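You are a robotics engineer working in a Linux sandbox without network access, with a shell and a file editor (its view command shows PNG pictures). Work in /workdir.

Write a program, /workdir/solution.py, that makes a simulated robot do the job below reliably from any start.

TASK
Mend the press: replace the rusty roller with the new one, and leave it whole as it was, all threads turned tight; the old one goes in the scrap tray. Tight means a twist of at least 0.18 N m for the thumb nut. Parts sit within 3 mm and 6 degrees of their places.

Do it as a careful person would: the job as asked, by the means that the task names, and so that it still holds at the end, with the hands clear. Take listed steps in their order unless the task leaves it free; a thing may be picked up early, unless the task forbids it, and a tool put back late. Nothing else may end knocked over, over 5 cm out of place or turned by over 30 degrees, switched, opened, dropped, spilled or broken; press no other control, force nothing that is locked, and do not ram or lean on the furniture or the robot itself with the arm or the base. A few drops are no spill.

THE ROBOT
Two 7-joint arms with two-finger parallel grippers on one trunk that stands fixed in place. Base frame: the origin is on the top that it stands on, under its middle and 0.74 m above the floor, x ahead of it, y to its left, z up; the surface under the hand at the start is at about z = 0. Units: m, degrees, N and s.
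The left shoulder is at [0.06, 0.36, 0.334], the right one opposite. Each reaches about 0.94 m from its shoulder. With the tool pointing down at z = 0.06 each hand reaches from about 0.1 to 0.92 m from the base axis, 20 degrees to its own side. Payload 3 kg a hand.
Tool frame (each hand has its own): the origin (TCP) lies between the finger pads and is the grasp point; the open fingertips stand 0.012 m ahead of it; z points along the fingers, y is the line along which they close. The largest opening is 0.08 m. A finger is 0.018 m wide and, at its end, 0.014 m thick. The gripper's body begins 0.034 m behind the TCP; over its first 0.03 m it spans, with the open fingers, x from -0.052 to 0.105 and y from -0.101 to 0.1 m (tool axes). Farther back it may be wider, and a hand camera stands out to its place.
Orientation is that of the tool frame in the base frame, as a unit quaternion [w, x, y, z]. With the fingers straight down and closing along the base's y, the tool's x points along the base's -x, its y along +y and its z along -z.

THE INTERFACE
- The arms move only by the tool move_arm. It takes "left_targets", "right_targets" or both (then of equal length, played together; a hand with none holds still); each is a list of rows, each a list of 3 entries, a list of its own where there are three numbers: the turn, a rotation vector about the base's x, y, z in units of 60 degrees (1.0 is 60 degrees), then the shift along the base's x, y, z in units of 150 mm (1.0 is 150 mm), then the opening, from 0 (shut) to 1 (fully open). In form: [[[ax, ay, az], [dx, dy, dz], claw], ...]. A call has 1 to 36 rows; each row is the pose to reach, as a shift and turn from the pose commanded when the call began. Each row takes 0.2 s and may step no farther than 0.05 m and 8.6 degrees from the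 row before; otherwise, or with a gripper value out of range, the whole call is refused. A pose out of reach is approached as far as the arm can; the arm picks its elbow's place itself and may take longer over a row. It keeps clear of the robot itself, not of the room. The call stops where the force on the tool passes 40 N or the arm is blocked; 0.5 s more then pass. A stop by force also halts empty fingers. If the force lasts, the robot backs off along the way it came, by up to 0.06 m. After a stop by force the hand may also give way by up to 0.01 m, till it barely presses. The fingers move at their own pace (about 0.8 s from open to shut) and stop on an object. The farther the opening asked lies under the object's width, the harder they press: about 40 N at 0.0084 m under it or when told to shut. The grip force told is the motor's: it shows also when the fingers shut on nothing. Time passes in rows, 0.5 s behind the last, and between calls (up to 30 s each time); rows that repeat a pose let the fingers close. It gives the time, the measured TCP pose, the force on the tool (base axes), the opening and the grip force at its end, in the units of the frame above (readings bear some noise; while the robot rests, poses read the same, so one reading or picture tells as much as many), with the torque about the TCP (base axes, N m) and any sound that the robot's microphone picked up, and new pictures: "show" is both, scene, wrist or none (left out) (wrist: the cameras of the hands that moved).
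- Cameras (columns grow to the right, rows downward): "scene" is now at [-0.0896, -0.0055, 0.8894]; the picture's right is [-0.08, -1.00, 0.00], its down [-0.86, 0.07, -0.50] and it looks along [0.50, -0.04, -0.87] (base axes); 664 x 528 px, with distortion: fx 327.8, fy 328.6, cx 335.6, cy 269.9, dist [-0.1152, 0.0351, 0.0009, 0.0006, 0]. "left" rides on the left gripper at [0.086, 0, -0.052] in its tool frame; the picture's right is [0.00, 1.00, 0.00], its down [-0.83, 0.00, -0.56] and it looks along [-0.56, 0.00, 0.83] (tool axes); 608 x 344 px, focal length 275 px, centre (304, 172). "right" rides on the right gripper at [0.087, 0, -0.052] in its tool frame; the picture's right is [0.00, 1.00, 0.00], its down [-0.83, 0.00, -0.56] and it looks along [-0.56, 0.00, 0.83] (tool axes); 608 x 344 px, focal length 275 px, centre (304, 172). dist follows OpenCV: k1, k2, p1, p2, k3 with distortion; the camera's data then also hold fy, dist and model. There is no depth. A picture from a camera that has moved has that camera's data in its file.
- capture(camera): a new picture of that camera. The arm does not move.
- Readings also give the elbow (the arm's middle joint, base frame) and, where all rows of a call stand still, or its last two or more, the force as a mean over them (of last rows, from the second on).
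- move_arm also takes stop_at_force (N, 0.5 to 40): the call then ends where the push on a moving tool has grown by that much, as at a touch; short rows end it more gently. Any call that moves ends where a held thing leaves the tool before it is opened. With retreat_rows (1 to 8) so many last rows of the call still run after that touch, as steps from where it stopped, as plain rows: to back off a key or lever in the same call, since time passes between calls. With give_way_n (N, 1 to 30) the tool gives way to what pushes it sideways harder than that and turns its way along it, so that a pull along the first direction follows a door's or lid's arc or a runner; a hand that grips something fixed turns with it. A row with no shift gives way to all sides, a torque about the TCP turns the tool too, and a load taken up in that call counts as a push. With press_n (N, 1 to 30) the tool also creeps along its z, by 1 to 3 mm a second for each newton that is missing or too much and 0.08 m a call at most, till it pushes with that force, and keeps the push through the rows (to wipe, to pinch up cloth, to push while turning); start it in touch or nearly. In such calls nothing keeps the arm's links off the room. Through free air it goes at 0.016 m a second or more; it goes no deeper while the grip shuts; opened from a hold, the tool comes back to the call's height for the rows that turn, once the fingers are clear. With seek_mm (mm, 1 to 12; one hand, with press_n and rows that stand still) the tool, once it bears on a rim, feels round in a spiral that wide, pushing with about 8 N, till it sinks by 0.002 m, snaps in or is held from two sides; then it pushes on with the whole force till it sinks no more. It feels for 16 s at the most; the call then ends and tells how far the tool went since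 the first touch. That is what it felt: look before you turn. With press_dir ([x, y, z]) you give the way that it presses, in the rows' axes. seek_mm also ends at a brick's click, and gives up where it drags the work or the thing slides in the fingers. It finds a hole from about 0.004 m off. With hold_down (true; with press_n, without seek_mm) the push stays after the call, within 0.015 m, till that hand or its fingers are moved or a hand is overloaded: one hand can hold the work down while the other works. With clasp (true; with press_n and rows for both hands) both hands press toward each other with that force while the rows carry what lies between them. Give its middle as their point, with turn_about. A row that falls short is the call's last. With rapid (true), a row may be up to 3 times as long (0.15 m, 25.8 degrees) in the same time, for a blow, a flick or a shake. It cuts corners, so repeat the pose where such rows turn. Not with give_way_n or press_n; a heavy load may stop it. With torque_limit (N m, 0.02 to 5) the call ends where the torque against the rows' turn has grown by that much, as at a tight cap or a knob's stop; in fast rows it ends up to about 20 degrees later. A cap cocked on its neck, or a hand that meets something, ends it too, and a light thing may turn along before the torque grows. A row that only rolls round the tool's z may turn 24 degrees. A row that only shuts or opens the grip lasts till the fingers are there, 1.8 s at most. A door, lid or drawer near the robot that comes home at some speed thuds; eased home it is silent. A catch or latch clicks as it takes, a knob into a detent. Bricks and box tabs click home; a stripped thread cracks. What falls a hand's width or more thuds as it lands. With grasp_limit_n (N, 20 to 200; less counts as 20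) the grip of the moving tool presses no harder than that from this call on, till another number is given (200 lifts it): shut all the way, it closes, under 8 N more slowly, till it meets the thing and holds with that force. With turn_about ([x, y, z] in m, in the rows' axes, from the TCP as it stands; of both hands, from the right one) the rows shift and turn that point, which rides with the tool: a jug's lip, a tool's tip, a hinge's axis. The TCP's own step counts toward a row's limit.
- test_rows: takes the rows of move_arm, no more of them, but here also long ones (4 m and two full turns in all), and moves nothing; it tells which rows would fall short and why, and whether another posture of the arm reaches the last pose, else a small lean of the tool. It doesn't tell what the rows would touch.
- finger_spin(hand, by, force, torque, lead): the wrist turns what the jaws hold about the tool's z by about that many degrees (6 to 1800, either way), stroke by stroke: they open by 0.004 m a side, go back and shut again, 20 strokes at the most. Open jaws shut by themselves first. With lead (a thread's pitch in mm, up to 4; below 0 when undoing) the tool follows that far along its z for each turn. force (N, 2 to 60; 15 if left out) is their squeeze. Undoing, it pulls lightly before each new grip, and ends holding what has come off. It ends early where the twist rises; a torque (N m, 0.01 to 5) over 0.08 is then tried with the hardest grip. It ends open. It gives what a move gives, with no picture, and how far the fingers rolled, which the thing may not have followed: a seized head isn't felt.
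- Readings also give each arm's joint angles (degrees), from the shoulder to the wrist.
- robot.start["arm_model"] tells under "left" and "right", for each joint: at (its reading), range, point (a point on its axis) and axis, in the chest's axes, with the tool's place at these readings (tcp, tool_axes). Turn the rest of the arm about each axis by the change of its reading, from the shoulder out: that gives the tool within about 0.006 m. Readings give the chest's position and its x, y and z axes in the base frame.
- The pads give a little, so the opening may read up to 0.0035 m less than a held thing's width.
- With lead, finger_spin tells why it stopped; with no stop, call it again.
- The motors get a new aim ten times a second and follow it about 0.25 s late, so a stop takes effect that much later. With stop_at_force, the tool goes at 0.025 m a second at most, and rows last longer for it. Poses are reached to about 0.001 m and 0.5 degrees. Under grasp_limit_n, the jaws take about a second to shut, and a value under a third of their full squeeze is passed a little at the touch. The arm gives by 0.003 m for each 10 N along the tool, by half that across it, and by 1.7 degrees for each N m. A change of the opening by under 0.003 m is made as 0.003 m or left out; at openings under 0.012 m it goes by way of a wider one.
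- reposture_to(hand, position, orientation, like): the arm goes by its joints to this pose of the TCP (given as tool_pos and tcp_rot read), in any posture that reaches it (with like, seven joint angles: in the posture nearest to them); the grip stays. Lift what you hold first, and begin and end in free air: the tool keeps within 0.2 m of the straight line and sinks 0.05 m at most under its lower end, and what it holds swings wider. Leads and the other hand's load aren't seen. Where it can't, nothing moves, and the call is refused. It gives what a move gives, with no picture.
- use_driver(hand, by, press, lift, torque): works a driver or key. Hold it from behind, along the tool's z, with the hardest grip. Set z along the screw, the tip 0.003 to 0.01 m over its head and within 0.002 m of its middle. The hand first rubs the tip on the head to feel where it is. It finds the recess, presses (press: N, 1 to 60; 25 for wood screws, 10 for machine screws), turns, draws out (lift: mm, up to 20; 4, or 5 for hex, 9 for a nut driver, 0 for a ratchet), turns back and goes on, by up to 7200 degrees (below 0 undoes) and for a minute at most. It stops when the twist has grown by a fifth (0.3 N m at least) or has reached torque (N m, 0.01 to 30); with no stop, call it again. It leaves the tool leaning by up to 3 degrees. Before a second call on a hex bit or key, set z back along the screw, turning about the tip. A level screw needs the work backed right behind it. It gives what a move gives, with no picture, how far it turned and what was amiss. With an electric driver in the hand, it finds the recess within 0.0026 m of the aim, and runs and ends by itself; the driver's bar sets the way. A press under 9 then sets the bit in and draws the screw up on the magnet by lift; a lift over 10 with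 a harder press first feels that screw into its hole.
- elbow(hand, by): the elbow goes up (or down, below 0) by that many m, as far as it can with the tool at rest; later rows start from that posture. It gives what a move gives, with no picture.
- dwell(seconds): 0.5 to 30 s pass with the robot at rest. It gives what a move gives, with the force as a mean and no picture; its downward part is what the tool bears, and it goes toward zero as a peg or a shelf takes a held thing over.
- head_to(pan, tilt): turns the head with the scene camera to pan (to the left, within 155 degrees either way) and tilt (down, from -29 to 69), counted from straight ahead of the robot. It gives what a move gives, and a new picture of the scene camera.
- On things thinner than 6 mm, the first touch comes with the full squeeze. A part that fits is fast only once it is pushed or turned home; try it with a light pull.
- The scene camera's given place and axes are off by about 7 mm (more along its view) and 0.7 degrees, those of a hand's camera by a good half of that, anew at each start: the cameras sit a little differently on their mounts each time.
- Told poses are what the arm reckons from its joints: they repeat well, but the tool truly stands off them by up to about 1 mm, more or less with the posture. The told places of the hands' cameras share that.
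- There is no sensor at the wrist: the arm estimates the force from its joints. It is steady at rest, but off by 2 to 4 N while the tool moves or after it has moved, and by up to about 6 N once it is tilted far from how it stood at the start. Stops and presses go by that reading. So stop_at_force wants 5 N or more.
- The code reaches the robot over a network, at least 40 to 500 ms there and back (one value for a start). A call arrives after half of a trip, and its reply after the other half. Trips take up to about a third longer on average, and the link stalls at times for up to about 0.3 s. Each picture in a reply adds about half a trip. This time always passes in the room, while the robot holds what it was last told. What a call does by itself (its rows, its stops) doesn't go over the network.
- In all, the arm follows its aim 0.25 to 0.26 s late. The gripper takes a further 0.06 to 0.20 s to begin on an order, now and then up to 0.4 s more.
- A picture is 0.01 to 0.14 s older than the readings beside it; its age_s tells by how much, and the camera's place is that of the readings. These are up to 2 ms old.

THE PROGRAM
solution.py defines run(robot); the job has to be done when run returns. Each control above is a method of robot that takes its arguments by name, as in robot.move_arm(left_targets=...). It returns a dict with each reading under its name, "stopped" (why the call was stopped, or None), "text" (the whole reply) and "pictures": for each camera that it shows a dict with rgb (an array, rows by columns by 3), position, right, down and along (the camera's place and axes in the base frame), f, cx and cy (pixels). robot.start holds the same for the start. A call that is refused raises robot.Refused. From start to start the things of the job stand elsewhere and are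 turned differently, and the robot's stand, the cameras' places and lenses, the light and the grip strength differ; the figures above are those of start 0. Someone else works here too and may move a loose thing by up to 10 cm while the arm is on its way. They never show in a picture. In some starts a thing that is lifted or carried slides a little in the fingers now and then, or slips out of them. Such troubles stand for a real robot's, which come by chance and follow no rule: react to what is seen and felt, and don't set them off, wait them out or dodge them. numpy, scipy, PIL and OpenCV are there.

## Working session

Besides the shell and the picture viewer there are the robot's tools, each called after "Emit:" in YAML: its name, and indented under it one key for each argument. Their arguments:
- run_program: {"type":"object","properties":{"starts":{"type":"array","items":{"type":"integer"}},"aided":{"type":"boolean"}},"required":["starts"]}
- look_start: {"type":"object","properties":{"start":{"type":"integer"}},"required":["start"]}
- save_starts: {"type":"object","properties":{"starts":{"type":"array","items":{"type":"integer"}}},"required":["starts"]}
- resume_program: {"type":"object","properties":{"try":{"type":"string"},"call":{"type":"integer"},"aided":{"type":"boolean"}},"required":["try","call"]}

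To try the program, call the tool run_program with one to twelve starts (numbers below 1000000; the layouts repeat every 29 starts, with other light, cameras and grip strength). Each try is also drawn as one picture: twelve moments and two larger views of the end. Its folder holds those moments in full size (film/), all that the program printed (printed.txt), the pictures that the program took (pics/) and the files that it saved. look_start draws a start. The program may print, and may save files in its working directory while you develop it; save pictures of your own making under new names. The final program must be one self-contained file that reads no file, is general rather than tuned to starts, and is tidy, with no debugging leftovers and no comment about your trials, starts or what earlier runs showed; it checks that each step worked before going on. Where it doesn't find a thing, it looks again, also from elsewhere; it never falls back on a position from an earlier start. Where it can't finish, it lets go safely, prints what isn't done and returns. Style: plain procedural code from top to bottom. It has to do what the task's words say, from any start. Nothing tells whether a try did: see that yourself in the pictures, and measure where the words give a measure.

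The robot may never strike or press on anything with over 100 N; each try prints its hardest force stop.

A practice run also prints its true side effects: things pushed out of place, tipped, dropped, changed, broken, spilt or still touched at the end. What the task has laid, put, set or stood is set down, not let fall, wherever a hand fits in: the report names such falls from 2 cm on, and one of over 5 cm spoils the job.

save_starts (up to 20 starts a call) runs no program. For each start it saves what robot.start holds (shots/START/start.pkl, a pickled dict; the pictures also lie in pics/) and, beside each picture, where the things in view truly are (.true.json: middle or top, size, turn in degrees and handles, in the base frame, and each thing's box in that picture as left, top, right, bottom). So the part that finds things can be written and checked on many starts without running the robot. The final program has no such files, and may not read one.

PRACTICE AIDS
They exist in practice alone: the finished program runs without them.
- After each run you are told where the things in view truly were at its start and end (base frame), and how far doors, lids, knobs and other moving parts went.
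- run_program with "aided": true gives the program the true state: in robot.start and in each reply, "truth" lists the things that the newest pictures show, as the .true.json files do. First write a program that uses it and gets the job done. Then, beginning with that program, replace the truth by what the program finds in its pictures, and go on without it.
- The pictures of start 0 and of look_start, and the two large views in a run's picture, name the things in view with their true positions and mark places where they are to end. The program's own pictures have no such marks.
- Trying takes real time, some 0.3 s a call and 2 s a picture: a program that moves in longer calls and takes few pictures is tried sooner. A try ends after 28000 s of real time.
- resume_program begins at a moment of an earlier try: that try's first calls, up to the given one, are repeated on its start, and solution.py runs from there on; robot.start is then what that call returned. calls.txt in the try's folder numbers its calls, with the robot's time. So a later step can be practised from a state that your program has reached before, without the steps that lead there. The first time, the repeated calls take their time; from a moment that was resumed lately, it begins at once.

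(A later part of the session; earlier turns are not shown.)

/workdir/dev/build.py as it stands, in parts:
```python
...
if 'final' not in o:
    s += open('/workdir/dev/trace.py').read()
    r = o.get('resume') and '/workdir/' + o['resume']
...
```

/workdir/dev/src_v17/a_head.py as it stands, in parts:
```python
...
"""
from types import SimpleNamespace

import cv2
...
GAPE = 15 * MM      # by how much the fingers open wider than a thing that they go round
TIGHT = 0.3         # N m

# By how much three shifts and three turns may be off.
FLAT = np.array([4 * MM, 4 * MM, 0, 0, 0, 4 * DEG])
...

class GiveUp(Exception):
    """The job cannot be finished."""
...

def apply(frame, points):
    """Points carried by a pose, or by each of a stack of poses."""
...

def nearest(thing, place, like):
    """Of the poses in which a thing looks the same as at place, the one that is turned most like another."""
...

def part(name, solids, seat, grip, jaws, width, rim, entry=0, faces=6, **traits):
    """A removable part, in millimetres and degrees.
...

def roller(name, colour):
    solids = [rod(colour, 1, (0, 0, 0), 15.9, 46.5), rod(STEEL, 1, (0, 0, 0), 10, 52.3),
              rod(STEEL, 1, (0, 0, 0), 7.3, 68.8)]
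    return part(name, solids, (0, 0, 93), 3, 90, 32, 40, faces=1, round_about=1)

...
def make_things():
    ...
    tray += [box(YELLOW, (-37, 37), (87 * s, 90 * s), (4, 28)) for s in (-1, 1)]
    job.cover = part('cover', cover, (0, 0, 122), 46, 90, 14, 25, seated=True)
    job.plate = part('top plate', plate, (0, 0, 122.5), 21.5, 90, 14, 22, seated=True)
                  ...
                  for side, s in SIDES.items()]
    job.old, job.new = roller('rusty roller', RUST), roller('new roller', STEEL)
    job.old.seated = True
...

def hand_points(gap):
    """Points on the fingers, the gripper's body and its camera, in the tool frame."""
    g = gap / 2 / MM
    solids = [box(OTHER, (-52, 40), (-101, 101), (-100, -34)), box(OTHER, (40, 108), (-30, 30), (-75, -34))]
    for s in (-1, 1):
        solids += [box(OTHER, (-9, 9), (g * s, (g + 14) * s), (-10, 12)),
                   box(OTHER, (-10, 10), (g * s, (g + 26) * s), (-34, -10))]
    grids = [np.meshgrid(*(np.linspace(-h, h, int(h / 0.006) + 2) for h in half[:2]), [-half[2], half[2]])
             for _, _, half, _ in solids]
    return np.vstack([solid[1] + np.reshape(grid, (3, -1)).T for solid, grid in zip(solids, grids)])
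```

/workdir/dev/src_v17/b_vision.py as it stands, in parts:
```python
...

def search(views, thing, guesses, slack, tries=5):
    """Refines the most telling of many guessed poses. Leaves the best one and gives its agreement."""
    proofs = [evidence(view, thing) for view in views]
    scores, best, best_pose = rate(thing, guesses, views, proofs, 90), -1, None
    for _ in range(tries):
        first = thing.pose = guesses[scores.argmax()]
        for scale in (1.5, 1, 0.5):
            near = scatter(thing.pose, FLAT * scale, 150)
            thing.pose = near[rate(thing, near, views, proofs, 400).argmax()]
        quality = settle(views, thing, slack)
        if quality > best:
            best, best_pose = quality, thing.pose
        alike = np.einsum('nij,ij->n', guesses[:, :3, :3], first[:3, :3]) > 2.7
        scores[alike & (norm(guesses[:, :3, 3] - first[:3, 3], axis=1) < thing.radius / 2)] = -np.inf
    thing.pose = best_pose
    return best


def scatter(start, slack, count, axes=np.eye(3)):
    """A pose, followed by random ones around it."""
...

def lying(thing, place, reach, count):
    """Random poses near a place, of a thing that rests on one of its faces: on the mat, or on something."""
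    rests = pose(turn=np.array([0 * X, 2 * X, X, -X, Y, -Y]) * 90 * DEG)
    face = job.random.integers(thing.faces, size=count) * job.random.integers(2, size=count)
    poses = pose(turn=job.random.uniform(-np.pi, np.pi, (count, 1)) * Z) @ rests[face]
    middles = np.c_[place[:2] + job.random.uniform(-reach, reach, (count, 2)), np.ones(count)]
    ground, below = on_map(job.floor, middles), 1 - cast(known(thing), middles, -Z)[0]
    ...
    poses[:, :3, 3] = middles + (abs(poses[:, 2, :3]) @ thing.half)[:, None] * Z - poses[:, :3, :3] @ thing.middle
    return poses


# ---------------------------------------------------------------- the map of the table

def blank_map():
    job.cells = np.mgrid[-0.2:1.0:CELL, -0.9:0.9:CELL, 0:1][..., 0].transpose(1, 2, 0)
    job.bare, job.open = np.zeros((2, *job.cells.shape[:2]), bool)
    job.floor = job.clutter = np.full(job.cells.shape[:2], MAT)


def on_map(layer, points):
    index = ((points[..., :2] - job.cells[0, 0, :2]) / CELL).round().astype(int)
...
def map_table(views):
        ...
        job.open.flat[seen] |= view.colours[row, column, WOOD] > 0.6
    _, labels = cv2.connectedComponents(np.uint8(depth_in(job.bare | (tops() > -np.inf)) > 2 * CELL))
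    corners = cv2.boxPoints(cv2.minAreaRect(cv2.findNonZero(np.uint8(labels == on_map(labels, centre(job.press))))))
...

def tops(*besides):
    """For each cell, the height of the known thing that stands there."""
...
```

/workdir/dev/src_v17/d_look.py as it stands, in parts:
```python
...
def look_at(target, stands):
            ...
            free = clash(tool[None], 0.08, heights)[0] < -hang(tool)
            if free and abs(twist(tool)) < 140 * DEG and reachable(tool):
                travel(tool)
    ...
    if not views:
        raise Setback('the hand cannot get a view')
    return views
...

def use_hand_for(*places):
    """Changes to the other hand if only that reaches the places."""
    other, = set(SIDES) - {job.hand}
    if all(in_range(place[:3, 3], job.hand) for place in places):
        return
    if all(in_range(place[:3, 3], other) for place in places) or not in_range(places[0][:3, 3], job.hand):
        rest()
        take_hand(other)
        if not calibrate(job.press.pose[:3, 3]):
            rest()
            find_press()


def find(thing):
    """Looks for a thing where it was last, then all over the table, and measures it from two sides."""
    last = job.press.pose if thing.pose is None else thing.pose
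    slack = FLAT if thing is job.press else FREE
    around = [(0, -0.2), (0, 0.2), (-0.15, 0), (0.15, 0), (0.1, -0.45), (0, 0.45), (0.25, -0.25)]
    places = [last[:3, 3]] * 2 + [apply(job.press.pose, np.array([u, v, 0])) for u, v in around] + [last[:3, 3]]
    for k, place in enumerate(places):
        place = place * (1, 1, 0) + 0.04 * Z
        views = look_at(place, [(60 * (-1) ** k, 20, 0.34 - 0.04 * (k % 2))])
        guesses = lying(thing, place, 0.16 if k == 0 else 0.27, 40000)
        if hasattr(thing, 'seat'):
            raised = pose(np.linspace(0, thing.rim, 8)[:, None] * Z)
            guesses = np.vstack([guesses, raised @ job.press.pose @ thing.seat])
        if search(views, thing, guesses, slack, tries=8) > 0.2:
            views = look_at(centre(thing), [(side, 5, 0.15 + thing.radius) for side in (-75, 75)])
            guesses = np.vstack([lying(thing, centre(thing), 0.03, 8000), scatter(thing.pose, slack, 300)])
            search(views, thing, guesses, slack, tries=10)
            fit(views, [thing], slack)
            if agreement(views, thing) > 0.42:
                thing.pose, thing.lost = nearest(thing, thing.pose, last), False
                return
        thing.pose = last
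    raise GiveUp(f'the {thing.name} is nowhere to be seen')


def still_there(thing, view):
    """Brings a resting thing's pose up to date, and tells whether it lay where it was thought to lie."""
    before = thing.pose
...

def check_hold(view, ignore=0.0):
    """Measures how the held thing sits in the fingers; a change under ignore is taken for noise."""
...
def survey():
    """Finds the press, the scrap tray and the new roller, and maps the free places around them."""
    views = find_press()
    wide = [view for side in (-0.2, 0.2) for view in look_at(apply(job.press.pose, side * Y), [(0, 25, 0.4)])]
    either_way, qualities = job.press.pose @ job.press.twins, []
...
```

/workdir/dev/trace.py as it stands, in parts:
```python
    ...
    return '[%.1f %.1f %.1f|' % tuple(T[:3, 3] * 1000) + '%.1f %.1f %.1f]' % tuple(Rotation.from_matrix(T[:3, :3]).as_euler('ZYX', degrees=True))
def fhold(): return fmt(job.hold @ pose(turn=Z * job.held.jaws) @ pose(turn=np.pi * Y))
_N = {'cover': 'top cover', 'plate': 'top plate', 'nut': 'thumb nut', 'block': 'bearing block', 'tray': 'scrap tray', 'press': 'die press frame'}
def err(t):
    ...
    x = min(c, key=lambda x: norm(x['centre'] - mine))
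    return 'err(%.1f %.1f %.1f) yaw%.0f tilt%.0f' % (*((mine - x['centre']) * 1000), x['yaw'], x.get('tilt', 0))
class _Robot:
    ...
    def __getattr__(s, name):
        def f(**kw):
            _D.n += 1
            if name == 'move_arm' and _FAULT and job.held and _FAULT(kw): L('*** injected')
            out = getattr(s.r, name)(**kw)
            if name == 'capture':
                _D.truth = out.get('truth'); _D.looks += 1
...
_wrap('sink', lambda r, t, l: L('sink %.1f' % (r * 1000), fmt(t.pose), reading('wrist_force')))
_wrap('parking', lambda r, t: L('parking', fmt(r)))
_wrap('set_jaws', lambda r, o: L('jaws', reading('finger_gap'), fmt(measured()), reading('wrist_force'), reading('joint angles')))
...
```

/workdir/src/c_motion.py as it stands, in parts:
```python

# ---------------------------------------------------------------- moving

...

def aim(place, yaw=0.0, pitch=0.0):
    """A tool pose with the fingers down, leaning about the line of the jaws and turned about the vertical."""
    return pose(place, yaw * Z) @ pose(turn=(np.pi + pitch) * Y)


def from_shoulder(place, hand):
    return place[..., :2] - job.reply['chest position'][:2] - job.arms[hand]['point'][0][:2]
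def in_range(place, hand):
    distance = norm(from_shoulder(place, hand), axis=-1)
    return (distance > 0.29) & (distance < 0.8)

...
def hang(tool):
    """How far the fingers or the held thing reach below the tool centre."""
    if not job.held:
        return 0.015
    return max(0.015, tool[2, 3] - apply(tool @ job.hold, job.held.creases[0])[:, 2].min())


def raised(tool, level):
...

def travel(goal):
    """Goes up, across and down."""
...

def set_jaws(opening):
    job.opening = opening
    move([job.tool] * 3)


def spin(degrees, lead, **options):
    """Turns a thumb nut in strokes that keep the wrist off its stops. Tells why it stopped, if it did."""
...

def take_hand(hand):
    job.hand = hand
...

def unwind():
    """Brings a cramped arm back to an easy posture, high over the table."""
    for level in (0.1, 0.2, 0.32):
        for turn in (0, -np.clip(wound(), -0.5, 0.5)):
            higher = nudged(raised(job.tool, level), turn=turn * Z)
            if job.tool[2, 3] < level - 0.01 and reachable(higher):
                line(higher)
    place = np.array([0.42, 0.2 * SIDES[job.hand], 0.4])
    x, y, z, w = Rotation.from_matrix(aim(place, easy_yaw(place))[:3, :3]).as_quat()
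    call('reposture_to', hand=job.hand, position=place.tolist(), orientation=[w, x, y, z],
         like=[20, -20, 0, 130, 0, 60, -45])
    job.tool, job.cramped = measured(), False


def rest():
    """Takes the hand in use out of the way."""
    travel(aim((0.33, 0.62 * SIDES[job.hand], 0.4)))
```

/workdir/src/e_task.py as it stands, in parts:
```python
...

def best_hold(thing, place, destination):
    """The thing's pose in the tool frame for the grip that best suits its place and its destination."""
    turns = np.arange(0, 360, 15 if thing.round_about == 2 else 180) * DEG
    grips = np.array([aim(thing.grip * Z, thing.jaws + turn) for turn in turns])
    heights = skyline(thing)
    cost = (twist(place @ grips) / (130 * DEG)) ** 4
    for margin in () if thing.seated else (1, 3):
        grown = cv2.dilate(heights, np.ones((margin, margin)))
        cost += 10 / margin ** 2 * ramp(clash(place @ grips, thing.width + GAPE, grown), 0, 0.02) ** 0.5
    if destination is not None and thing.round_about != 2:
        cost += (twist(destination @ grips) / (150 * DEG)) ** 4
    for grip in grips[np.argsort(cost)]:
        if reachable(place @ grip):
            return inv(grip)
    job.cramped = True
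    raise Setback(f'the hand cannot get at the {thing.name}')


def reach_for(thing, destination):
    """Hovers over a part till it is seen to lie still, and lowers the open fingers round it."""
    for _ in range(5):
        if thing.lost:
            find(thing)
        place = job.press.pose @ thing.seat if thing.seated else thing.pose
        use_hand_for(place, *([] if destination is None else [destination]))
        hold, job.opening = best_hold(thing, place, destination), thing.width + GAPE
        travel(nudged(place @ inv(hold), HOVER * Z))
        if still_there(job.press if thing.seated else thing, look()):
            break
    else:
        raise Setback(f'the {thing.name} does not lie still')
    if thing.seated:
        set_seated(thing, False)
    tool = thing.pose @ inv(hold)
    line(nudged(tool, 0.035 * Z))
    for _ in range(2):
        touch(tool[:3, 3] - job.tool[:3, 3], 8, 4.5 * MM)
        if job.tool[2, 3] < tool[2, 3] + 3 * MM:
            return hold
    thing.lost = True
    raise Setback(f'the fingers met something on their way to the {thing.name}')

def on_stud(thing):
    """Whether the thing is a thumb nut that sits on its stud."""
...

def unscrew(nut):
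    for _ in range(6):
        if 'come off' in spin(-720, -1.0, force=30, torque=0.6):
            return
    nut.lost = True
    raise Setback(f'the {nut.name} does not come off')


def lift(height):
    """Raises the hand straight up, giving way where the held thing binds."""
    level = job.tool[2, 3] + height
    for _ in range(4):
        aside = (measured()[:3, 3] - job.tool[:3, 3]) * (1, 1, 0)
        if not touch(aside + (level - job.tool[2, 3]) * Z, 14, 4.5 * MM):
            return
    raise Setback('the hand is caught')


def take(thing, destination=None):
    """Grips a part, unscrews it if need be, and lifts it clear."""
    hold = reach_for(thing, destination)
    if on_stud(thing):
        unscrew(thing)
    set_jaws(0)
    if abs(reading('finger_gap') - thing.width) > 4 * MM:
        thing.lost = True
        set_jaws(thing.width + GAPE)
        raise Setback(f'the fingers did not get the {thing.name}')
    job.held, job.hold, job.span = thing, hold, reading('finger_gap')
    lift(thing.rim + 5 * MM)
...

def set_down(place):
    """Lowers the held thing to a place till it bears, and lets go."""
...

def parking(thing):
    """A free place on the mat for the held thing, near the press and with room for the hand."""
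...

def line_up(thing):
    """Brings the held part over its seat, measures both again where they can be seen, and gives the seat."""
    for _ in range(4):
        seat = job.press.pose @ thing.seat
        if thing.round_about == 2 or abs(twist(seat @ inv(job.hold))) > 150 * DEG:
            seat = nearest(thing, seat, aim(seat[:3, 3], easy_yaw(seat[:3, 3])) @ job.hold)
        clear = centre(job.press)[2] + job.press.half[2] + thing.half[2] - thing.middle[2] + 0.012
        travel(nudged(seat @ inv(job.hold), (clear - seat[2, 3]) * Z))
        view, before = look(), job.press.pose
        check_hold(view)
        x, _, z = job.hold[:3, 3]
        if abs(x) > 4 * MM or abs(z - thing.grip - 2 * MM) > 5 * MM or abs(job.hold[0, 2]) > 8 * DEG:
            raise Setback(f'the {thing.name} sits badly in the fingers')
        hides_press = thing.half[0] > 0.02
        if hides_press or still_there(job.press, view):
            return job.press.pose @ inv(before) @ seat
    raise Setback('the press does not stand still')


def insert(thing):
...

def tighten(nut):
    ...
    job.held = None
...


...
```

```bash
cd /workdir/dev && python3 - <<'EOF'
from view import *
S=states('018_start24')
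for x in S[44]['truth']: print(x)
EOF
sed -n '/===== 1 /,/===== 3/p' ../runs/018_start2[0-3]/log.txt | grep spin | cut -c1-200 | head -30
```

```text
{'name': 'new roller', 'centre': [0.255, -0.24, 0.025], 'size': [0.138, 0.032, 0.032], 'yaw': -90.0, 'tilt': 11, 'foot_top_z': [0.006, 0.044]}
{'name': 'bearing block', 'centre': [0.305, 0.06, 0.12], 'size': [0.021, 0.024, 0.022], 'yaw': -90.0, 'tilt': 1, 'foot_top_z': [0.109, 0.132]}
{'name': 'top plate', 'centre': [0.305, 0.0, 0.145], 'size': [0.144, 0.064, 0.026], 'yaw': -90.0, 'tilt': 0, 'foot_top_z': [0.132, 0.158]}
{'name': 'top cover', 'centre': [0.233, 0.179, 0.034], 'size': [0.155, 0.075, 0.05], 'yaw': -90.0, 'tilt': 0, 'foot_top_z': [0.009, 0.059]}
{'name': 'thumb nut', 'centre': [0.325, 0.06, 0.147], 'size': [0.027, 0.027, 0.016], 'yaw': -90.0, 'tilt': 0, 'foot_top_z': [0.139, 0.155]}
{'name': 'thumb nut', 'centre': [0.285, -0.06, 0.147], 'size': [0.027, 0.027, 0.016], 'yaw': -90.0, 'tilt': 0, 'foot_top_z': [0.139, 0.155]}
{'name': 'rusty roller', 'centre': [0.305, 0.0, 0.102], 'size': [0.138, 0.032, 0.032], 'yaw': -90.0, 'tilt': 2, 'foot_top_z': [0.085, 0.118]}
{'name': 'press scrap', 'top': [0.39, 0.23, 0.013], 'size': [0.174, 0.074], 'yaw': -90.0}
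{'name': 'press crank', 'centre': [0.305, -0.012, 0.062], 'moves': 'turns', 'axis': [0.0, -1.0, 0.0], 'pivot': [0.305, 0.0, 0.065], 'now': -0.0, 'shut_open': [0.0, 360.0]}
{'name': 'die press frame', 'centre': [0.305, 0.0, 0.081], 'size': [0.15, 0.12, 0.144], 'yaw': -90.0, 'tilt': 0, 'foot_top_z': [0.009, 0.153]}
{'name': 'scrap tray', 'centre': [0.39, 0.23, 0.023], 'size': [0.18, 0.08, 0.028], 'yaw': -90.0, 'tilt': 0, 'foot_top_z': [0.009, 0.037]}
{'name': 'project board', 'centre': [0.305, 0.0, 0.008], 'size': [0.68, 0.3, 0.015], 'yaw': -90.0, 'tilt': 0, 'foot_top_z': [0.0, 0.015]}
{'name': 'leaflet', 'centre': [0.568, 0.27, 0.133], 'size': [0.42, 0.193, 0.265], 'yaw': -90.0, 'tilt': 0, 'foot_top_z': [0.0, 0.265]}
  101.3 #57   spin -720 None [0.3347, -0.0097, 0.1591] [12.9, 0.3, 38.9, 148.4, -0.3, 30.6, -62.2] ['fingers rolled: -720.0']
  167.2 #59   spin -720 None [0.3352, -0.0102, 0.161] [21.5, -0.2, 30.4, 148.7, 0.6, 30.3, -60.5] ['fingers rolled: -720.0']
  233.9 #61   spin -720 it has come off its thread and is still held [0.3345, -0.0099, 0.1675] [25.0, -1.4, 27.0, 148.6, 1.5, 31.3, -60.8] ['fingers rolled: -720.0']
  328.7 #84   spin -720 None [0.3744, 0.1104, 0.1582] [21.3, 20.8, 35.2, 123.8, -18.2, 39.8, -58.0] ['fingers rolled: -720.0']
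  393.7 #86   spin -720 None [0.3746, 0.1101, 0.1607] [20.2, 20.7, 36.4, 123.8, -19.7, 40.3, -59.2] ['fingers rolled: -720.0']
  459.2 #88   spin -720 None [0.3743, 0.1097, 0.1638] [19.6, 20.2, 37.0, 124.1, -20.0, 40.0, -60.3] ['fingers rolled: -720.0']
  524.3 #90   spin -720 it has come off its thread and is still held [0.3741, 0.1097, 0.169] [-4.3, 32.8, 62.8, 122.2, -41.2, 48.2, -196.2] ['fingers rolled: -150.0']
  106.3 #57   spin -720 None [0.2851, -0.0601, 0.157] [29.8, -10.5, 25.0, 160.2, 10.0, 30.1, -53.8] ['fingers rolled: -720.0']
  171.8 #59   spin -720 None [0.285, -0.0599, 0.1586] [36.2, -10.3, 18.1, 160.1, 7.6, 30.4, -59.1] ['fingers rolled: -720.0']
  237.1 #61   spin -720 it has come off its thread and is still held [0.2845, -0.0593, 0.1662] [38.6, -11.4, 15.6, 159.8, 7.6, 32.1, -60.6] ['fingers rolled: -720.0']
  333.5 #84   spin -720 None [0.3245, 0.0606, 0.1575] [21.5, 9.7, 35.5, 137.7, -8.7, 34.8, -58.2] ['fingers rolled: -720.0']
  398.7 #86   spin -720 None [0.3245, 0.0605, 0.1597] [18.3, 9.7, 38.6, 137.9, -8.7, 34.8, -60.6] ['fingers rolled: -720.0']
  464.0 #88   spin -720 None [0.3249, 0.0596, 0.162] [16.3, 9.6, 40.5, 137.8, -8.0, 35.3, -61.1] ['fingers rolled: -720.0']
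  529.4 #90   spin -720 it has come off its thread and is still held [0.3244, 0.0601, 0.1676] [-13.8, 20.2, 69.9, 136.6, -27.7, 39.8, -206.3] ['fingers rolled: -160.0']
   92.4 #57   spin -720 None [0.3347, -0.1093, 0.1571] [25.0, -10.5, 18.6, 160.7, 8.3, 30.1, -55.7] ['fingers rolled: -720.0']
  156.2 #59   spin -720 None [0.3348, -0.1098, 0.1598] [29.4, -10.9, 13.9, 160.8, 6.2, 30.4, -59.2] ['fingers rolled: -720.0']
  220.9 #61   spin -720 None [0.3342, -0.1098, 0.1613] [31.2, -11.1, 12.1, 160.6, 5.2, 31.0, -59.6] ['fingers rolled: -720.0']
  285.7 #63   spin -720 it has come off its thread and is still held [0.3343, -0.1099, 0.1661] [47.7, -11.9, -5.8, 160.7, -1.9, 31.6, -194.7] ['fingers rolled: -140.0']
  328.3 #87   spin -720 None [0.3744, 0.0104, 0.1568] [21.8, 7.3, 27.3, 140.1, -5.6, 33.6, -58.8] ['fingers rolled: -720.0']
  391.3 #89   spin -720 None [0.3743, 0.0101, 0.159] [19.5, 7.2, 29.5, 139.8, -4.6, 34.4, -61.4] ['fingers rolled: -720.0']
  454.3 #91   spin -720 it has come off its thread and is still held [0.374, 0.0103, 0.1663] [18.7, 6.1, 30.4, 139.7, -3.1, 35.6, -61.0] ['fingers rolled: -720.0']
   99.5 #57   spin -720 None [0.3345, -0.0099, 0.1575] [12.9, 1.1, 38.9, 147.4, -2.1, 32.4, -37.0] ['fingers rolled: -720.0']
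  165.6 #59   spin -720 None [0.3347, -0.0099, 0.1597] [20.9, 0.6, 31.1, 147.5, -3.1, 32.6, -58.9] ['fingers rolled: -720.0']
  230.6 #61   spin -720 None [0.3345, -0.0098, 0.1618] [23.8, 0.2, 28.4, 147.6, -3.6, 32.6, -59.2] ['fingers rolled: -720.0']
  295.9 #63   spin -720 it has come off its thread and is still held [0.3344, -0.0094, 0.1672] [23.8, -0.7, 28.6, 147.5, -2.6, 33.4, -180.6] ['fingers rolled: -120.0']
  339.6 #86   spin -720 None [0.3747, 0.11, 0.158] [16.5, 22.5, 40.2, 123.0, -22.1, 41.7, -60.0] ['fingers rolled: -720.0']
  405.2 #88   spin -720 None [0.3741, 0.1105, 0.1608] [18.1, 21.9, 38.8, 122.5, -20.3, 42.7, -61.3] ['fingers rolled: -720.0']
  470.6 #90   spin -720 None [0.3743, 0.1104, 0.1646] [18.8, 21.3, 38.1, 122.3, -18.9, 43.4, -61.3] ['fingers rolled: -720.0']
  537.3 #92   spin -720 it has come off its thread and is still held [0.3747, 0.1101, 0.1704] [-4.4, 34.6, 63.7, 120.3, -40.3, 51.8, -196.1] ['fingers rolled: -150.0']
```

```bash
cd /workdir && python3 - <<'EOF'
def sub(f, a, b):
    s = open('src/' + f).read()
    assert s.count(a) == 1, (f, a, s.count(a))
    open('src/' + f, 'w').write(s.replace(a, b))
def cut(f, a, b, new):
    s = open('src/' + f).read()
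    i = s.index(a); j = s.index(b, i) if b else len(s)
    open('src/' + f, 'w').write(s[:i] + new + s[j:])

# ---- models
sub('a_head.py', "TIGHT = 0.3         # N m\n", "TIGHT = 0.3         # N m\nBACKSWING = 75 * DEG  # how far from its middle the wrist begins a stroke on a thumb nut\n")
cut('a_head.py', 'def part(', 'def roller(', '''def part(name, solids, seat, grips, rim, entry=0, faces=6, **traits):
    """A removable part, in millimetres and degrees.

    seat: its place on the press. grips: the height on it where the fingers close, the hand's turn
    there and its width between them; the first is the grip for work on the press, the others are for
    a part that lies badly. rim: how far over its seat it can first touch the press on its way down.
    entry: how far over its seat it comes to rest unscrewed. faces: on how many sides it can lie.
    """
    (grip, jaws, width), *pinches = np.array(grips) * (MM, DEG, MM)
    return model(name, solids, seat=pose(np.array(seat) * MM), grip=aim(grip * Z, jaws), width=width,
                 pinches=pinches, rim=rim * MM, entry=entry * MM, faces=faces, **traits)


''')
sub('a_head.py', "(0, 0, 93), 3, 90, 32, 40, faces=1", "(0, 0, 93), [(3, 90, 32)], 40, faces=1")
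cut('a_head.py', "    job.cover = part(", "    job.old, job.new", '''    job.cover = part('cover', cover, (0, 0, 122), [(46, 90, 14), (41, 90, 14), (42, 0, 55)], 25, seated=True)
    job.plate = part('top plate', plate, (0, 0, 122.5), [(21.5, 90, 14), (17, 90, 14), (18, 0, 37), (4, 90, 64)], 22,
                     seated=True)
    job.nuts = [part(f'{side} thumb nut', nut, (20 * s, 60 * s, 130), [(16, 90, 27), (10, 90, 27)], 14, entry=6,
                     round_about=2, seated=True) for side, s in SIDES.items()]
    job.blocks = [part(f'{side} bearing block', block, (0, 60 * s, 100), [(23, 0, 21), (12, 0, 21), (13, 90, 24)], 23,
                       seated=True) for side, s in SIDES.items()]
''')
cut('a_head.py', 'def hand_points(gap):', None, '''def hand_points(gap):
    """Points on the fingers, the gripper's body, its camera and the wrist, in the tool frame."""
    g = gap / 2 / MM
    grids = [np.mgrid[-52:40:9j, -101:101:18j, -100:-34:2j], np.mgrid[40:108:7j, -30:30:6j, -75:-34:2j],
             np.mgrid[-55:55:3j, -55:55:3j, -160:-100:3j], np.mgrid[-100:100:6j, -100:100:6j, -270:-160:3j]]
    for s in (-1, 1):
        grids += [np.mgrid[-9:9:4j, g * s:(g + 14) * s:3j, -10:12:2j],
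                  np.mgrid[-10:10:4j, g * s:(g + 26) * s:4j, -34:-10:2j]]
    return np.hstack([grid.reshape(3, -1) for grid in grids]).T * MM
''')
cut('c_motion.py', 'def aim(', 'def from_shoulder', '')
sub('a_head.py', 'def apply(frame', '''def aim(place, yaw=0.0, pitch=0.0):
    """A tool pose with the fingers down, leaning about the line of the jaws and turned about the vertical."""
    return pose(place, yaw * Z) @ pose(turn=np.multiply.outer(np.pi + pitch, Y))


def apply(frame''')
sub('a_head.py', 'def nearest(', '''def lowest(thing, place):
    """The height of a thing's lowest point at a pose, or at each of a stack of poses."""
    return apply(place, thing.creases[0])[..., 2].min(-1)


def nearest(''')

# ---- vision
sub('b_vision.py', '''        return 0
    sums =''', '''        return 0
    if lowest(thing, thing.pose) < on_map(job.floor, inner).min() - 5 * MM:
        return 0
    sums =''')
cut('b_vision.py', 'def search(', 'def scatter(', '''def search(views, thing, guesses, slack, tries=5):
    """Refines the most telling of many guessed poses. Leaves the best one and gives its agreement."""
    proofs = [evidence(view, thing) for view in views]
    scores, poses, qualities = rate(thing, guesses, views, proofs, 90), [], []
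    for _ in range(tries):
        first = thing.pose = guesses[scores.argmax()]
        for scale in (1.5, 1, 0.5):
            near = scatter(thing.pose, FLAT * scale, 150)
            thing.pose = near[rate(thing, near, views, proofs, 400).argmax()]
        qualities.append(settle(views, thing, slack)), poses.append(thing.pose)
        alike = np.einsum('nij,ij->n', guesses[:, :3, :3], first[:3, :3]) > 2.7
        scores[alike & (norm(guesses[:, :3, 3] - first[:3, 3], axis=1) < thing.radius / 2)] = -np.inf
    best = np.argmax(qualities * np.maximum(rate(thing, np.array(poses), views, proofs, 400), 1e-6))
    thing.pose = poses[best]
    return qualities[best]


''')
sub('b_vision.py', '''    poses = pose(turn=job.random.uniform(-np.pi, np.pi, (count, 1)) * Z) @ rests[face]
''', '''    leans = job.random.normal(size=(count, 3)) * (X + Y) * 25 * DEG * (job.random.random((count, 1)) < askew)
    poses = pose(turn=leans) @ pose(turn=job.random.uniform(-np.pi, np.pi, (count, 1)) * Z) @ rests[face]
''')
sub('b_vision.py', '''def lying(thing, place, reach, count):
    """Random poses near a place, of a thing that rests on one of its faces: on the mat, or on something."""''',
'''def lying(thing, place, reach, count, askew=0.0):
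    """Random poses near a place, of a thing that rests on the mat or on something: on a face, or askew."""''')
sub('b_vision.py', '''    return poses


# ---''', '''    return poses[on_map(job.clutter, middles) < ground + 0.06]


# ---''')
cut('b_vision.py', 'def blank_map', 'def on_map', '''def blank_map():
    job.cells = np.mgrid[-0.2:1.0:CELL, -0.9:0.9:CELL, 0:1][..., 0].transpose(1, 2, 0)
    job.bare, job.open, job.mat = np.zeros((3, *job.cells.shape[:2]), bool)
    job.floor = job.clutter = np.full(job.cells.shape[:2], MAT)


''')
cut('b_vision.py', "    _, labels = cv2.connectedComponents(np.uint8(depth_in(job.bare", 'def tops(', '''    taken = tops() > -np.inf
    if not job.mat.any():
        _, labels = cv2.connectedComponents(np.uint8(depth_in(job.bare | taken) > 2 * CELL))
        patch = cv2.findNonZero(np.uint8(labels == on_map(labels, centre(job.press))))
        corners = np.int32(cv2.boxPoints(cv2.minAreaRect(patch)).round())
        job.mat = depth_in(cv2.fillConvexPoly(np.ones(labels.shape, np.uint8), corners, 0)) <= 2 * CELL
        job.floor = np.where(job.mat, ground, ground - MAT)
    job.bare &= job.mat
    job.clutter = job.floor + np.clip(2 * (depth_in(~(job.mat | job.open | taken)) - CELL), 0, 0.26)


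''')

# ---- motion
sub('c_motion.py', "(distance > 0.29) & (distance < 0.8)", "(distance > 0.31) & (distance < 0.78)")
sub('c_motion.py', "apply(tool @ job.hold, job.held.creases[0])[:, 2].min())", "lowest(job.held, tool @ job.hold))")
cut('c_motion.py', 'def travel(goal):', 'def set_jaws', '''def travel(goal, opening=0.08):
    """Goes up, across and down. Empty fingers take on the opening on the way across."""
    level = safe_level(goal)
    if job.tool[2, 3] < level - 3 * MM:
        line(raised(job.tool, level))
    if not job.held:
        job.opening = min(opening, 0.08)
    if goal[2, 3] < level - 3 * MM:
        line(raised(goal, level))
    line(goal)


''')
sub('c_motion.py', "    job.opening = opening\n", "    job.opening = min(opening, 0.08)\n")
cut('c_motion.py', 'def spin(', 'def take_hand', '''def spin(nut, degrees, **options):
    """Turns a thumb nut in strokes that keep the wrist off its stops. Tells why it stopped, if it did."""
    line(nudged(job.tool, turn=(np.sign(degrees) * BACKSWING - wound()) * Z))
    stopped = call('finger_spin', hand=job.hand, by=degrees, lead=float(np.sign(degrees)), **options) or ''
    job.tool, job.opening = measured(), reading('finger_gap')
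    if 'come off' not in stopped and job.opening < nut.width + 4 * MM:
        set_jaws(nut.width + 8 * MM)
    return stopped


''')
cut('c_motion.py', 'def unwind():', 'def rest():', '''def unwind():
    """If the arm is cramped or its upper arm twisted, brings it to a plain posture high over the press."""
    if not job.cramped and abs(reading('joint angles')[2]) < 35:
        return
    place = job.press.pose[:3, 3] * (1, 1, 0) + 0.36 * Z
    for share in (0, 0.1, 0.2, 0.3):
        if job.tool[2, 3] < 0.28:
            with suppress(Setback):
                line(nudged(raised(job.tool, 0.3), share * (place - job.tool[:3, 3]) * (1, 1, 0)))
    x, y, z, w = Rotation.from_matrix(aim(place, easy_yaw(place))[:3, :3]).as_quat()
    ahead, aside = from_shoulder(place, job.hand)
    call('reposture_to', hand=job.hand, position=place.tolist(), orientation=[w, x, y, z],
         like=[float(abs(np.arctan2(aside, ahead)) / DEG), -15, 0, 125, 0, 70, -45])
    job.tool, job.cramped = measured(), False


''')
sub('a_head.py', "from types import SimpleNamespace\n", "from contextlib import suppress\nfrom types import SimpleNamespace\n")

# ---- looking
sub('d_look.py', '''    if not job.held:
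        job.opening = 0.08
''', '')
sub('d_look.py', '''            if free and abs(twist(tool)) < 140 * DEG and reachable(tool):''',
'''            near = norm(from_shoulder(tool[:3, 3], job.hand)) < 0.72
            if free and near and abs(twist(tool)) < 140 * DEG and reachable(tool):''')
cut('d_look.py', 'def use_hand_for', 'def still_there', '''def use_hand_for(*places):
    """Changes to the other hand if that reaches the places better."""
    other, = set(SIDES) - {job.hand}
    mine, others = ([in_range(place, hand) for place in places] for hand in (job.hand, other))
    if others > mine and not job.held:
        rest()
        take_hand(other)
        return True
    return False


def measure(thing, slack):
    """Looks closely and from three sides at a thing that has been spotted. Gives its agreement."""
    views = look_at(centre(thing), [(side, 5, 0.15 + thing.radius) for side in (-90, 0, 90)])
    guesses = lying(thing, centre(thing), 0.02 + thing.radius / 2, 20000, askew=0.4 * thing.lost)
    search(views, thing, np.vstack([guesses, scatter(thing.pose, slack, 300)]), slack, tries=12)
    fit(views, [thing], slack)
    quality = agreement(views, thing)
    if quality > 0.42:
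        map_table(views)
    return quality


def find(thing):
    """Looks for a thing where it was last, then all over the table."""
    last = job.press.pose if thing.pose is None else thing.pose
    slack, thing.lost = (FREE, True) if hasattr(thing, 'seat') else (FLAT, False)
    around = [(0, -0.2), (0, 0.2), (-0.15, 0), (0.15, 0), (0.1, -0.45), (0, 0.45), (0.25, -0.25)]
    places = [last[:3, 3]] * 2 + [apply(job.press.pose, np.array([u, v, 0])) for u, v in around] + [last[:3, 3]]
    best, found = 0.42, None
    for k, place in enumerate(places):
        place = place * (1, 1, 0) + 0.04 * Z
        with suppress(NoView):
            views = look_at(place, [(60 * (-1) ** k, 20, 0.34 - 0.04 * (k % 2))])
            map_table(views)
            guesses = [last[None], lying(thing, place, 0.16 if k == 0 else 0.27, 50000, askew=0.2 * thing.lost)]
            if hasattr(thing, 'seat'):
                guesses.append(pose(np.linspace(0, thing.rim, 8)[:, None] * Z) @ job.press.pose @ thing.seat)
            if search(views, thing, np.vstack(guesses), slack, tries=8) > 0.2:
                quality = measure(thing, slack)
                if quality > best:
                    best, found = quality, thing.pose
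        thing.pose = last
        if best > 0.55:
            break
    if found is None:
        raise Setback(f'the {thing.name} is nowhere to be seen')
    thing.pose, thing.lost = nearest(thing, found, last), False


''')
sub('d_look.py', "raise Setback('the hand cannot get a view')", "raise NoView('the hand cannot get a view')")
sub('a_head.py', 'class GiveUp', '''class NoView(Setback):
    """The hand's camera cannot be brought to a place."""


class GiveUp''')
sub('d_look.py', '''    views = find_press()
''', '''    take_hand('left')
    find_press()
    rest()
    take_hand('right')
    views = find_press()
''')
sub('d_look.py', '''def check_hold(''', '''def check_on(thing):
    """Goes to look whether a thing lies where it is thought to lie."""
    return still_there(thing, look_at(centre(thing), [(0, 0, 0.15 + thing.radius)])[0])


def check_hold(''')

# ---- task
cut('e_task.py', 'def best_hold', 'def on_stud', '''def best_hold(thing, place, destination):
    """The thing's pose in the tool frame and its width there, for the grip that best suits how it lies.

    A part that is not upright is pinched at a lean from which the hand can turn it most of the way back.
    """
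    turns = pose(turn=np.arange(0, 360, 15 if thing.round_about == 2 else 180)[:, None] * DEG * Z)
    kinds, leans = [(turns @ thing.grip, thing.width, np.zeros(len(turns)))], np.arange(-168, 192, 3) * DEG
    for height, jaws, width in () if thing.seated else thing.pinches:
        grips = aim(height * Z, jaws, leans) @ pose(-7 * MM * Z)
        clear = [not within(thing.solids, apply(grip, hand_points(width + GAPE)), MM).any() for grip in grips]
        left_over = abs(leans - np.clip(leans, -24 * DEG, 46 * DEG))[clear]
        kinds.append(((turns[:, None] @ grips[clear]).reshape(-1, 4, 4), width, np.tile(3 + 3 * left_over, len(turns))))
    heights, options = skyline(thing), []
    for grips, width, costs in kinds:
        tools = place @ grips
        grips, costs, tools = (each[tools[:, 2, 2] < -0.55] for each in (grips, costs, tools))
        costs = costs + (twist(tools) / (130 * DEG)) ** 4 + job.setbacks * job.random.random(len(costs)) / 2
        for margin in () if thing.seated else (1, 3):
            depth = clash(tools, width + GAPE, cv2.dilate(heights, np.ones((margin, margin))))
            costs += (10 * ramp(depth, -MM, 0.02) ** 0.5 + 200 * np.maximum(depth, 0)) / margin ** 2
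        if destination is not None and thing.round_about != 2:
            costs += (twist(destination @ grips) / (150 * DEG)) ** 4 * (width == thing.width)
        options += [(cost, grip, width) for cost, grip in zip(costs, grips)]
    for _, grip, width in sorted(options, key=lambda option: option[0])[:25]:
        hover = place @ grip @ pose(-HOVER * Z)
        if clash(hover[None], width + GAPE, heights)[0] < 0 and reachable(place @ grip):
            return inv(grip), width
    job.cramped = True
    raise Setback(f'the hand cannot get at the {thing.name}')


def lift(height):
    """Raises the hand straight up, giving way where it binds."""
    level = job.tool[2, 3] + height
    for _ in range(4):
        aside = (measured()[:3, 3] - job.tool[:3, 3]) * (1, 1, 0)
        if not touch(aside + (level - job.tool[2, 3]) * Z, 14, 4.5 * MM):
            return
    raise Setback('the hand is caught')


def back_off():
    """Takes the empty fingers far enough from a thing to see it."""
    lift(HOVER / 2)
    line(nudged(job.tool, HOVER / 2 * Z))


def miss(thing, words):
    back_off()
    thing.lost = True
    raise Setback(words)


def reach_for(thing, destination):
    """Hovers over a part till it is seen to lie still, and lowers the open fingers round it."""
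    for _ in range(5):
        if thing.lost:
            find(thing)
        place = job.press.pose @ thing.seat if thing.seated else thing.pose
        if use_hand_for(place[:3, 3], job.press.pose[:3, 3]):
            check_on(job.press)
        hold, width = best_hold(thing, place, destination)
        travel(place @ inv(hold) @ pose(-HOVER * Z), width + GAPE)
        if still_there(job.press if thing.seated else thing, look()):
            break
    else:
        raise Setback(f'the {thing.name} does not lie still')
    if thing.seated:
        set_seated(thing, False)
    tool = thing.pose @ inv(hold)
    line(tool @ pose((0.01 - HOVER) * Z))
    for _ in range(3):
        touch(tool[:3, 3] - job.tool[:3, 3], 8, 4.5 * MM)
        if norm(job.tool[:3, 3] - tool[:3, 3]) < 3 * MM:
            return hold, width
    miss(thing, f'the fingers met something on their way to the {thing.name}')


''')
cut('e_task.py', 'def unscrew', 'def set_down', '''def unscrew(nut):
    stopped = ''
    for _ in range(6):
        stopped = stopped or spin(nut, -720, force=30, torque=0.6)
    if 'come off' not in stopped:
        miss(nut, f'the {nut.name} does not come off')


def take(thing, destination=None):
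    """Grips a part, unscrews it if need be, and lifts it clear."""
    hold, width = reach_for(thing, destination)
    if on_stud(thing):
        unscrew(thing)
    set_jaws(0)
    if abs(reading('finger_gap') - width) > 4 * MM:
        set_jaws(width + GAPE)
        miss(thing, f'the fingers did not get the {thing.name}')
    job.held, job.hold, job.span = thing, hold, reading('finger_gap')
    lift(thing.rim + 5 * MM)
    check_hold(look())


def release():
    job.held = None
    set_jaws(job.span + 9 * MM)
    back_off()


''')
cut('e_task.py', 'def parking', 'def line_up', '''def stance(thing):
    """The tool pose that holds the thing as upright as the hand can on level ground, its middle at the origin."""
    lean = np.arctan2(job.hold[0, 2], -job.hold[2, 2])
    pitches = np.r_[lean, np.arange(-30, 80) * DEG]
    tools = aim(0 * Z, 0, pitches)
    ground = lowest(thing, tools @ job.hold)
    room = apply(tools, hand_points(job.span))[..., 2].min(1) - ground
    k = np.argmax(np.cos(pitches - lean) + 200 * np.minimum(room - 1.5 * MM, 0))
    return nudged(tools[k], -apply(tools[k] @ job.hold, thing.middle) * (1, 1, 0) - ground[k] * Z)


def parking(thing):
    """A free place for the held thing, on the mat if there is one, near the press and with room for the hand."""
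    unused, heights = tops(thing) == -np.inf, cv2.dilate(skyline(thing), np.ones((5, 5)))
    turned = pose(turn=np.arange(4)[:, None] * 90 * DEG * Z) @ nudged(job.press.pose, -job.press.pose[:3, 3])
    turned = turned @ stance(thing)
    footprint = np.mgrid[-1:1:5j, -1:1:9j, -1:1:2j].reshape(3, -1).T * thing.half + thing.middle
    for ground in (job.bare, job.open & ~job.mat):
        room = depth_in(ground & unused)
        spots = (job.cells + job.floor[..., None] * Z)[::2, ::2][room[::2, ::2] > thing.half.min()]
        spots = spots[in_range(spots, job.hand)]
        tools = (pose(spots)[:, None] @ turned).reshape(-1, 4, 4)
        clearance = on_map(room, apply(tools @ job.hold, footprint)).min(1)
        merit = np.minimum(clearance, 0.028) - 0.04 * norm(tools[:, :2, 3] - job.press.pose[:2, 3], axis=1)
        merit -= 0.01 * (twist(tools) / (130 * DEG)) ** 4
        free = np.flatnonzero((clearance > CELL) & (abs(twist(tools)) < 140 * DEG))
        free = free[clash(tools[free], job.span + GAPE, heights) < 2 * MM]
        for k in free[np.argsort(-merit[free])][:400:20]:
            if reachable(tools[k]):
                return tools[k] @ job.hold
    job.cramped = True
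    raise Setback(f'there is no free place for the {thing.name}')


def park():
    """Sets the held thing down in a free place. If it is not upright there, it tips over by itself."""
    thing = job.held
    set_down(parking(thing))
    thing.lost = thing.pose[2, 2] < np.cos(8 * DEG) and thing.round_about != 1
    if not thing.lost:
        still_there(thing, look())


def sink(thing, level):
    """Lowers the held part till it bears, going along with what guides it. Gives its height over the level."""
    aside, height = 0 * Z, thing.pose[2, 3] - level
    for _ in range(5):
        if not touch(aside - (height + 9 * MM) * Z):
            lift(thing.rim + 0.012)
            raise Setback(f'the {thing.name} found nothing to rest on')
        before, height = height, thing.pose[2, 3] - level
        if height > 2.5 * MM:
            check_hold(look(), ignore=2 * MM)
            height = thing.pose[2, 3] - level
        if height < 2.5 * MM or height > before - MM or thing.rim - 6 * MM < height + thing.entry < thing.rim + 2 * MM:
            break
        aside = 1.5 * (measured()[:3, 3] - job.tool[:3, 3]) * (1, 1, 0)
    return height


def check_grip(thing):
    """Makes sure that the held part sits in the fingers as the work on the press needs it."""
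    (x, _, z), turn = between(nearest(thing, inv(thing.grip), job.hold), job.hold)
    if abs(x) > 4 * MM or abs(z - 2 * MM) > 5 * MM or norm(turn) > 8 * DEG:
        raise Setback(f'the {thing.name} has to be set down and taken afresh')


''')
cut('e_task.py', 'def line_up', 'def insert', '''def line_up(thing):
    """Brings the held part over its seat, measures both again where they can be seen, and gives the seat."""
    check_grip(thing)
    for _ in range(4):
        seat = job.press.pose @ thing.seat
        if thing.entry or abs(twist(seat @ inv(job.hold))) > 150 * DEG:
            yaw = easy_yaw(seat[:3, 3]) + (BACKSWING if thing.entry else 0)
            seat = nearest(thing, seat, aim(seat[:3, 3], yaw) @ job.hold)
        clear = centre(job.press)[2] + job.press.half[2] + thing.half[2] - thing.middle[2] + 0.012
        travel(nudged(seat @ inv(job.hold), (clear - seat[2, 3]) * Z))
        view, before = look(), job.press.pose
        check_hold(view)
        check_grip(thing)
        hides_press = thing.half[0] > 0.02
        if hides_press or still_there(job.press, view):
            return job.press.pose @ inv(before) @ seat
    raise Setback('the press does not stand still')


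''')
cut('e_task.py', 'def tighten', '# ------', '''def tighten(nut):
    """Screws the held nut down till the twist rises, and checks that it has come down on the plate."""
    job.held = None
    seat, height = job.press.pose @ nut.seat, nut.entry
    for _ in range(6):
        stopped = spin(nut, 720, torque=TIGHT)
        nut.pose = nudged(seat, max(0, height - 2 * MM) * Z)
        place = job.tool[:3, 3] * (1, 1, 0) + (nut.pose @ nut.grip)[2, 3] * Z
        line(aim(place, easy_yaw(place) + BACKSWING))
        settle([look()], nut, np.array([0.7 * MM, 0.7 * MM, 2 * MM, 0, 0, 0]))
        height = nut.pose[2, 3] - seat[2, 3]
        if stopped:
            break
    if 'torque asked' not in stopped or height > 2 * MM:
        miss(nut, f'the {nut.name} did not screw down')
    back_off()


''')
cut('e_task.py', 'def scrap', 'def put_on', '''def scrap(thing):
    take(thing, nearest(job.tray, job.tray.pose, job.press.pose))
    for _ in range(4):
        bed = nearest(thing, job.tray.pose @ pose(0.02 * Z), aim(0 * Z, easy_yaw(centre(job.tray))) @ job.hold)
        travel(nudged(bed @ inv(job.hold), (HOVER + 0.04) * Z) @ pose(0.03 * X))
        if still_there(job.tray, look()):
            break
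    else:
        raise Setback('the scrap tray does not stand still')
    set_down(nearest(thing, job.tray.pose @ pose(0.02 * Z), bed))
    still_there(thing, look())
    if not in_tray(thing):
        raise Setback(f'the {thing.name} is not in the scrap tray')


def confirm_scrapped(thing):
    if not check_on(thing):
        check_on(job.tray)
    if not in_tray(thing):
        scrap(thing)


''')
cut('e_task.py', 'def insist', 'def set_up', '''def insist(step, thing):
    """Does a step. After a setback, it puts down what it holds, looks round again and begins anew."""
    for job.setbacks in range(9):
        try:
            unwind()
            if job.held:
                park()
            if thing.lost:
                find(thing)
            if job.setbacks:
                check_on(job.press)
            return step(thing)
        except Setback as setback:
            print(f'Trying again: {setback}.')
    raise GiveUp(f'the {thing.name} cannot be dealt with')


def let_go():
    """Sets down what the hand holds, in a free place if there is one, and takes the hand away."""
    for attempt in range(5):
        with suppress(Setback):
            if job.held and attempt < 3:
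                unwind()
                park()
            while job.held:
                level = job.tool[2, 3]
                if not touch(-level * Z, 10) or job.tool[2, 3] > level - 2 * MM:
                    release()
            if attempt:
                unwind()
            return rest()
    print('Not done: the hand could not be taken clear.')


''')
sub('e_task.py', "job.arms, job.cramped = robot.start['arm_model'], False", "job.arms, job.cramped, job.setbacks = robot.start['arm_model'], False, 0")
cut('e_task.py', "    return out + [(put_on", "def run(", '''    out += [(put_on, thing, f'put on the {thing.name}')
            for thing in [job.new, *job.blocks[::-1], job.plate, *job.nuts[::-1], job.cover]]
    return out + [(confirm_scrapped, job.old, 'see that the rusty roller lies in the scrap tray')]


''')
cut('e_task.py', "    try:\n        let_go()", None, "    let_go()\n")
EOF
cat > dev/drop.py <<'EOF'
_frng = np.random.default_rng(int(_time.time() * 1e3 + _os.getpid()) % 2**31); _F = SimpleNamespace(held=None, left=None)
def _FAULT(robot, kw):
    key = job.hand + '_targets'
    if job.held is not _F.held:
        _F.held = job.held
        _F.left = int(_frng.uniform(3, 45)) if job.held and job.setbacks == 0 and _frng.random() < _P else None
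    if _F.left is None or not job.held: return None
    rows = kw[key]
    if len(rows) <= _F.left: _F.left -= len(rows); return None
    k = max(0, _F.left - 1); _F.left = None
    rows = [[a, b, c if i < k else min(1, (job.span + .012) / .08)] for i, (a, b, c) in enumerate(rows[:k + 3])]
    robot.move_arm(**{**kw, key: rows}); _D.n += 1
    out = robot.move_arm(**{key: [[[0, 0, 0], [0, 0, 0], 0]] * 4})
    out['stopped'] = 'injected: the held thing left the tool'; L('*** injected', job.held.name, out[job.hand + '_tool_pos'])
    return out
_P = 0.5
EOF
python3 - <<'EOF'
s=open('/workdir/dev/trace.py').read()
s=s.replace("""            if name == 'move_arm' and _FAULT and job.held and _FAULT(kw): L('*** injected')
            out = getattr(s.r, name)(**kw)
""","""            out = (name == 'move_arm' and _FAULT and _FAULT(s.r, kw)) or getattr(s.r, name)(**kw)
            if name == 'reposture_to': L('reposture', job.reply[job.hand + '_joint angles'], out[job.hand + '_joint angles'], out['stopped'])
""")
s=s.replace("def fhold(): return fmt(job.hold @ pose(turn=Z * job.held.jaws) @ pose(turn=np.pi * Y))\n","")
s=s.replace("    return 'err(%.1f %.1f %.1f) yaw%.0f tilt%.0f' % (*((mine - x['centre']) * 1000), x['yaw'], x.get('tilt', 0))","    return 'err(%.1f %.1f %.1f) yaw%.0f tilt%.0f/%.0f' % (*((mine - x['centre']) * 1000), x['yaw'], x.get('tilt', 0), np.degrees(np.arccos(np.clip(t.pose[2, 2], -1, 1))))")
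s=s.replace("_wrap('parking',","_wrap('best_hold', lambda r, t, p, d: L('grip', fmt(inv(r[0])), r[1], 'tool', fmt(p @ inv(r[0]))))\n_wrap('parking',")
open('/workdir/dev/trace.py','w').write(s)
EOF
python3 dev/build.py && python3 -m pyflakes solution.py; cd dev && python3 - <<'EOF'
from view import *
import time
run='018_start21'
ck=pickle.load(open('/workdir/runs/%s/ck08.pkl'%run,'rb'))[2]
for t,o in zip([job.press,job.tray,*job.parts],[ck['press'],ck['tray'],*ck['parts']]): t.pose,t.seated=o.pose,o.seated
vars(job.press).update(vars(press_model()),pose=job.press.pose)
for k in ('bare','open','floor','clutter','arms','mounts'): setattr(job,k,ck[k])
job.mat=job.floor==job.floor.max(); job.hand='right'; job.setbacks=0; job.reply={'chest position':np.zeros(3)}
reachable=lambda g:True
for t in (job.blocks[0],job.nuts[0],job.plate,job.cover):
    home=t.pose
    for name,turn in (('up',0*X),('side',X*np.pi/2),('side2',Y*np.pi/2),('down',X*np.pi),('lean',Y*.55)):
        t.pose=nudged(home,turn=turn); t.pose=nudged(t.pose,(job.floor.max()-lowest(t,t.pose))*Z+(apply(home,t.middle)-centre(t))*(1,1,0))
        t0=time.time()
        try:
            job.hold,w=best_hold(t,t.pose,job.press.pose@t.seat); job.span=w; t1=time.time()
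            p=parking(t)
            print(t.name,name,'tool',fmt(t.pose@inv(job.hold)),w,'clash %.1f'%(1000*clash((t.pose@inv(job.hold))[None],w+GAPE,skyline(t))[0]),'-> tool',fmt(p@inv(job.hold)),'tilt %.0f'%np.degrees(np.arccos(min(1,p[2,2]))),'%.2f %.2f'%(t1-t0,time.time()-t1))
        except Setback as e: print(t.name,name,e)
    t.pose=home
EOF
```

```text
1462 lines
python3.13: No module named pyflakes
Traceback (most recent call last):
  File "<stdin>", line 16, in <module>
  File "<string>", line 30, in best_hold
  File "<string>", line 139, in reachable
  File "<string>", line 125, in safe_level
AttributeError: 'types.SimpleNamespace' object has no attribute 'tool'
```

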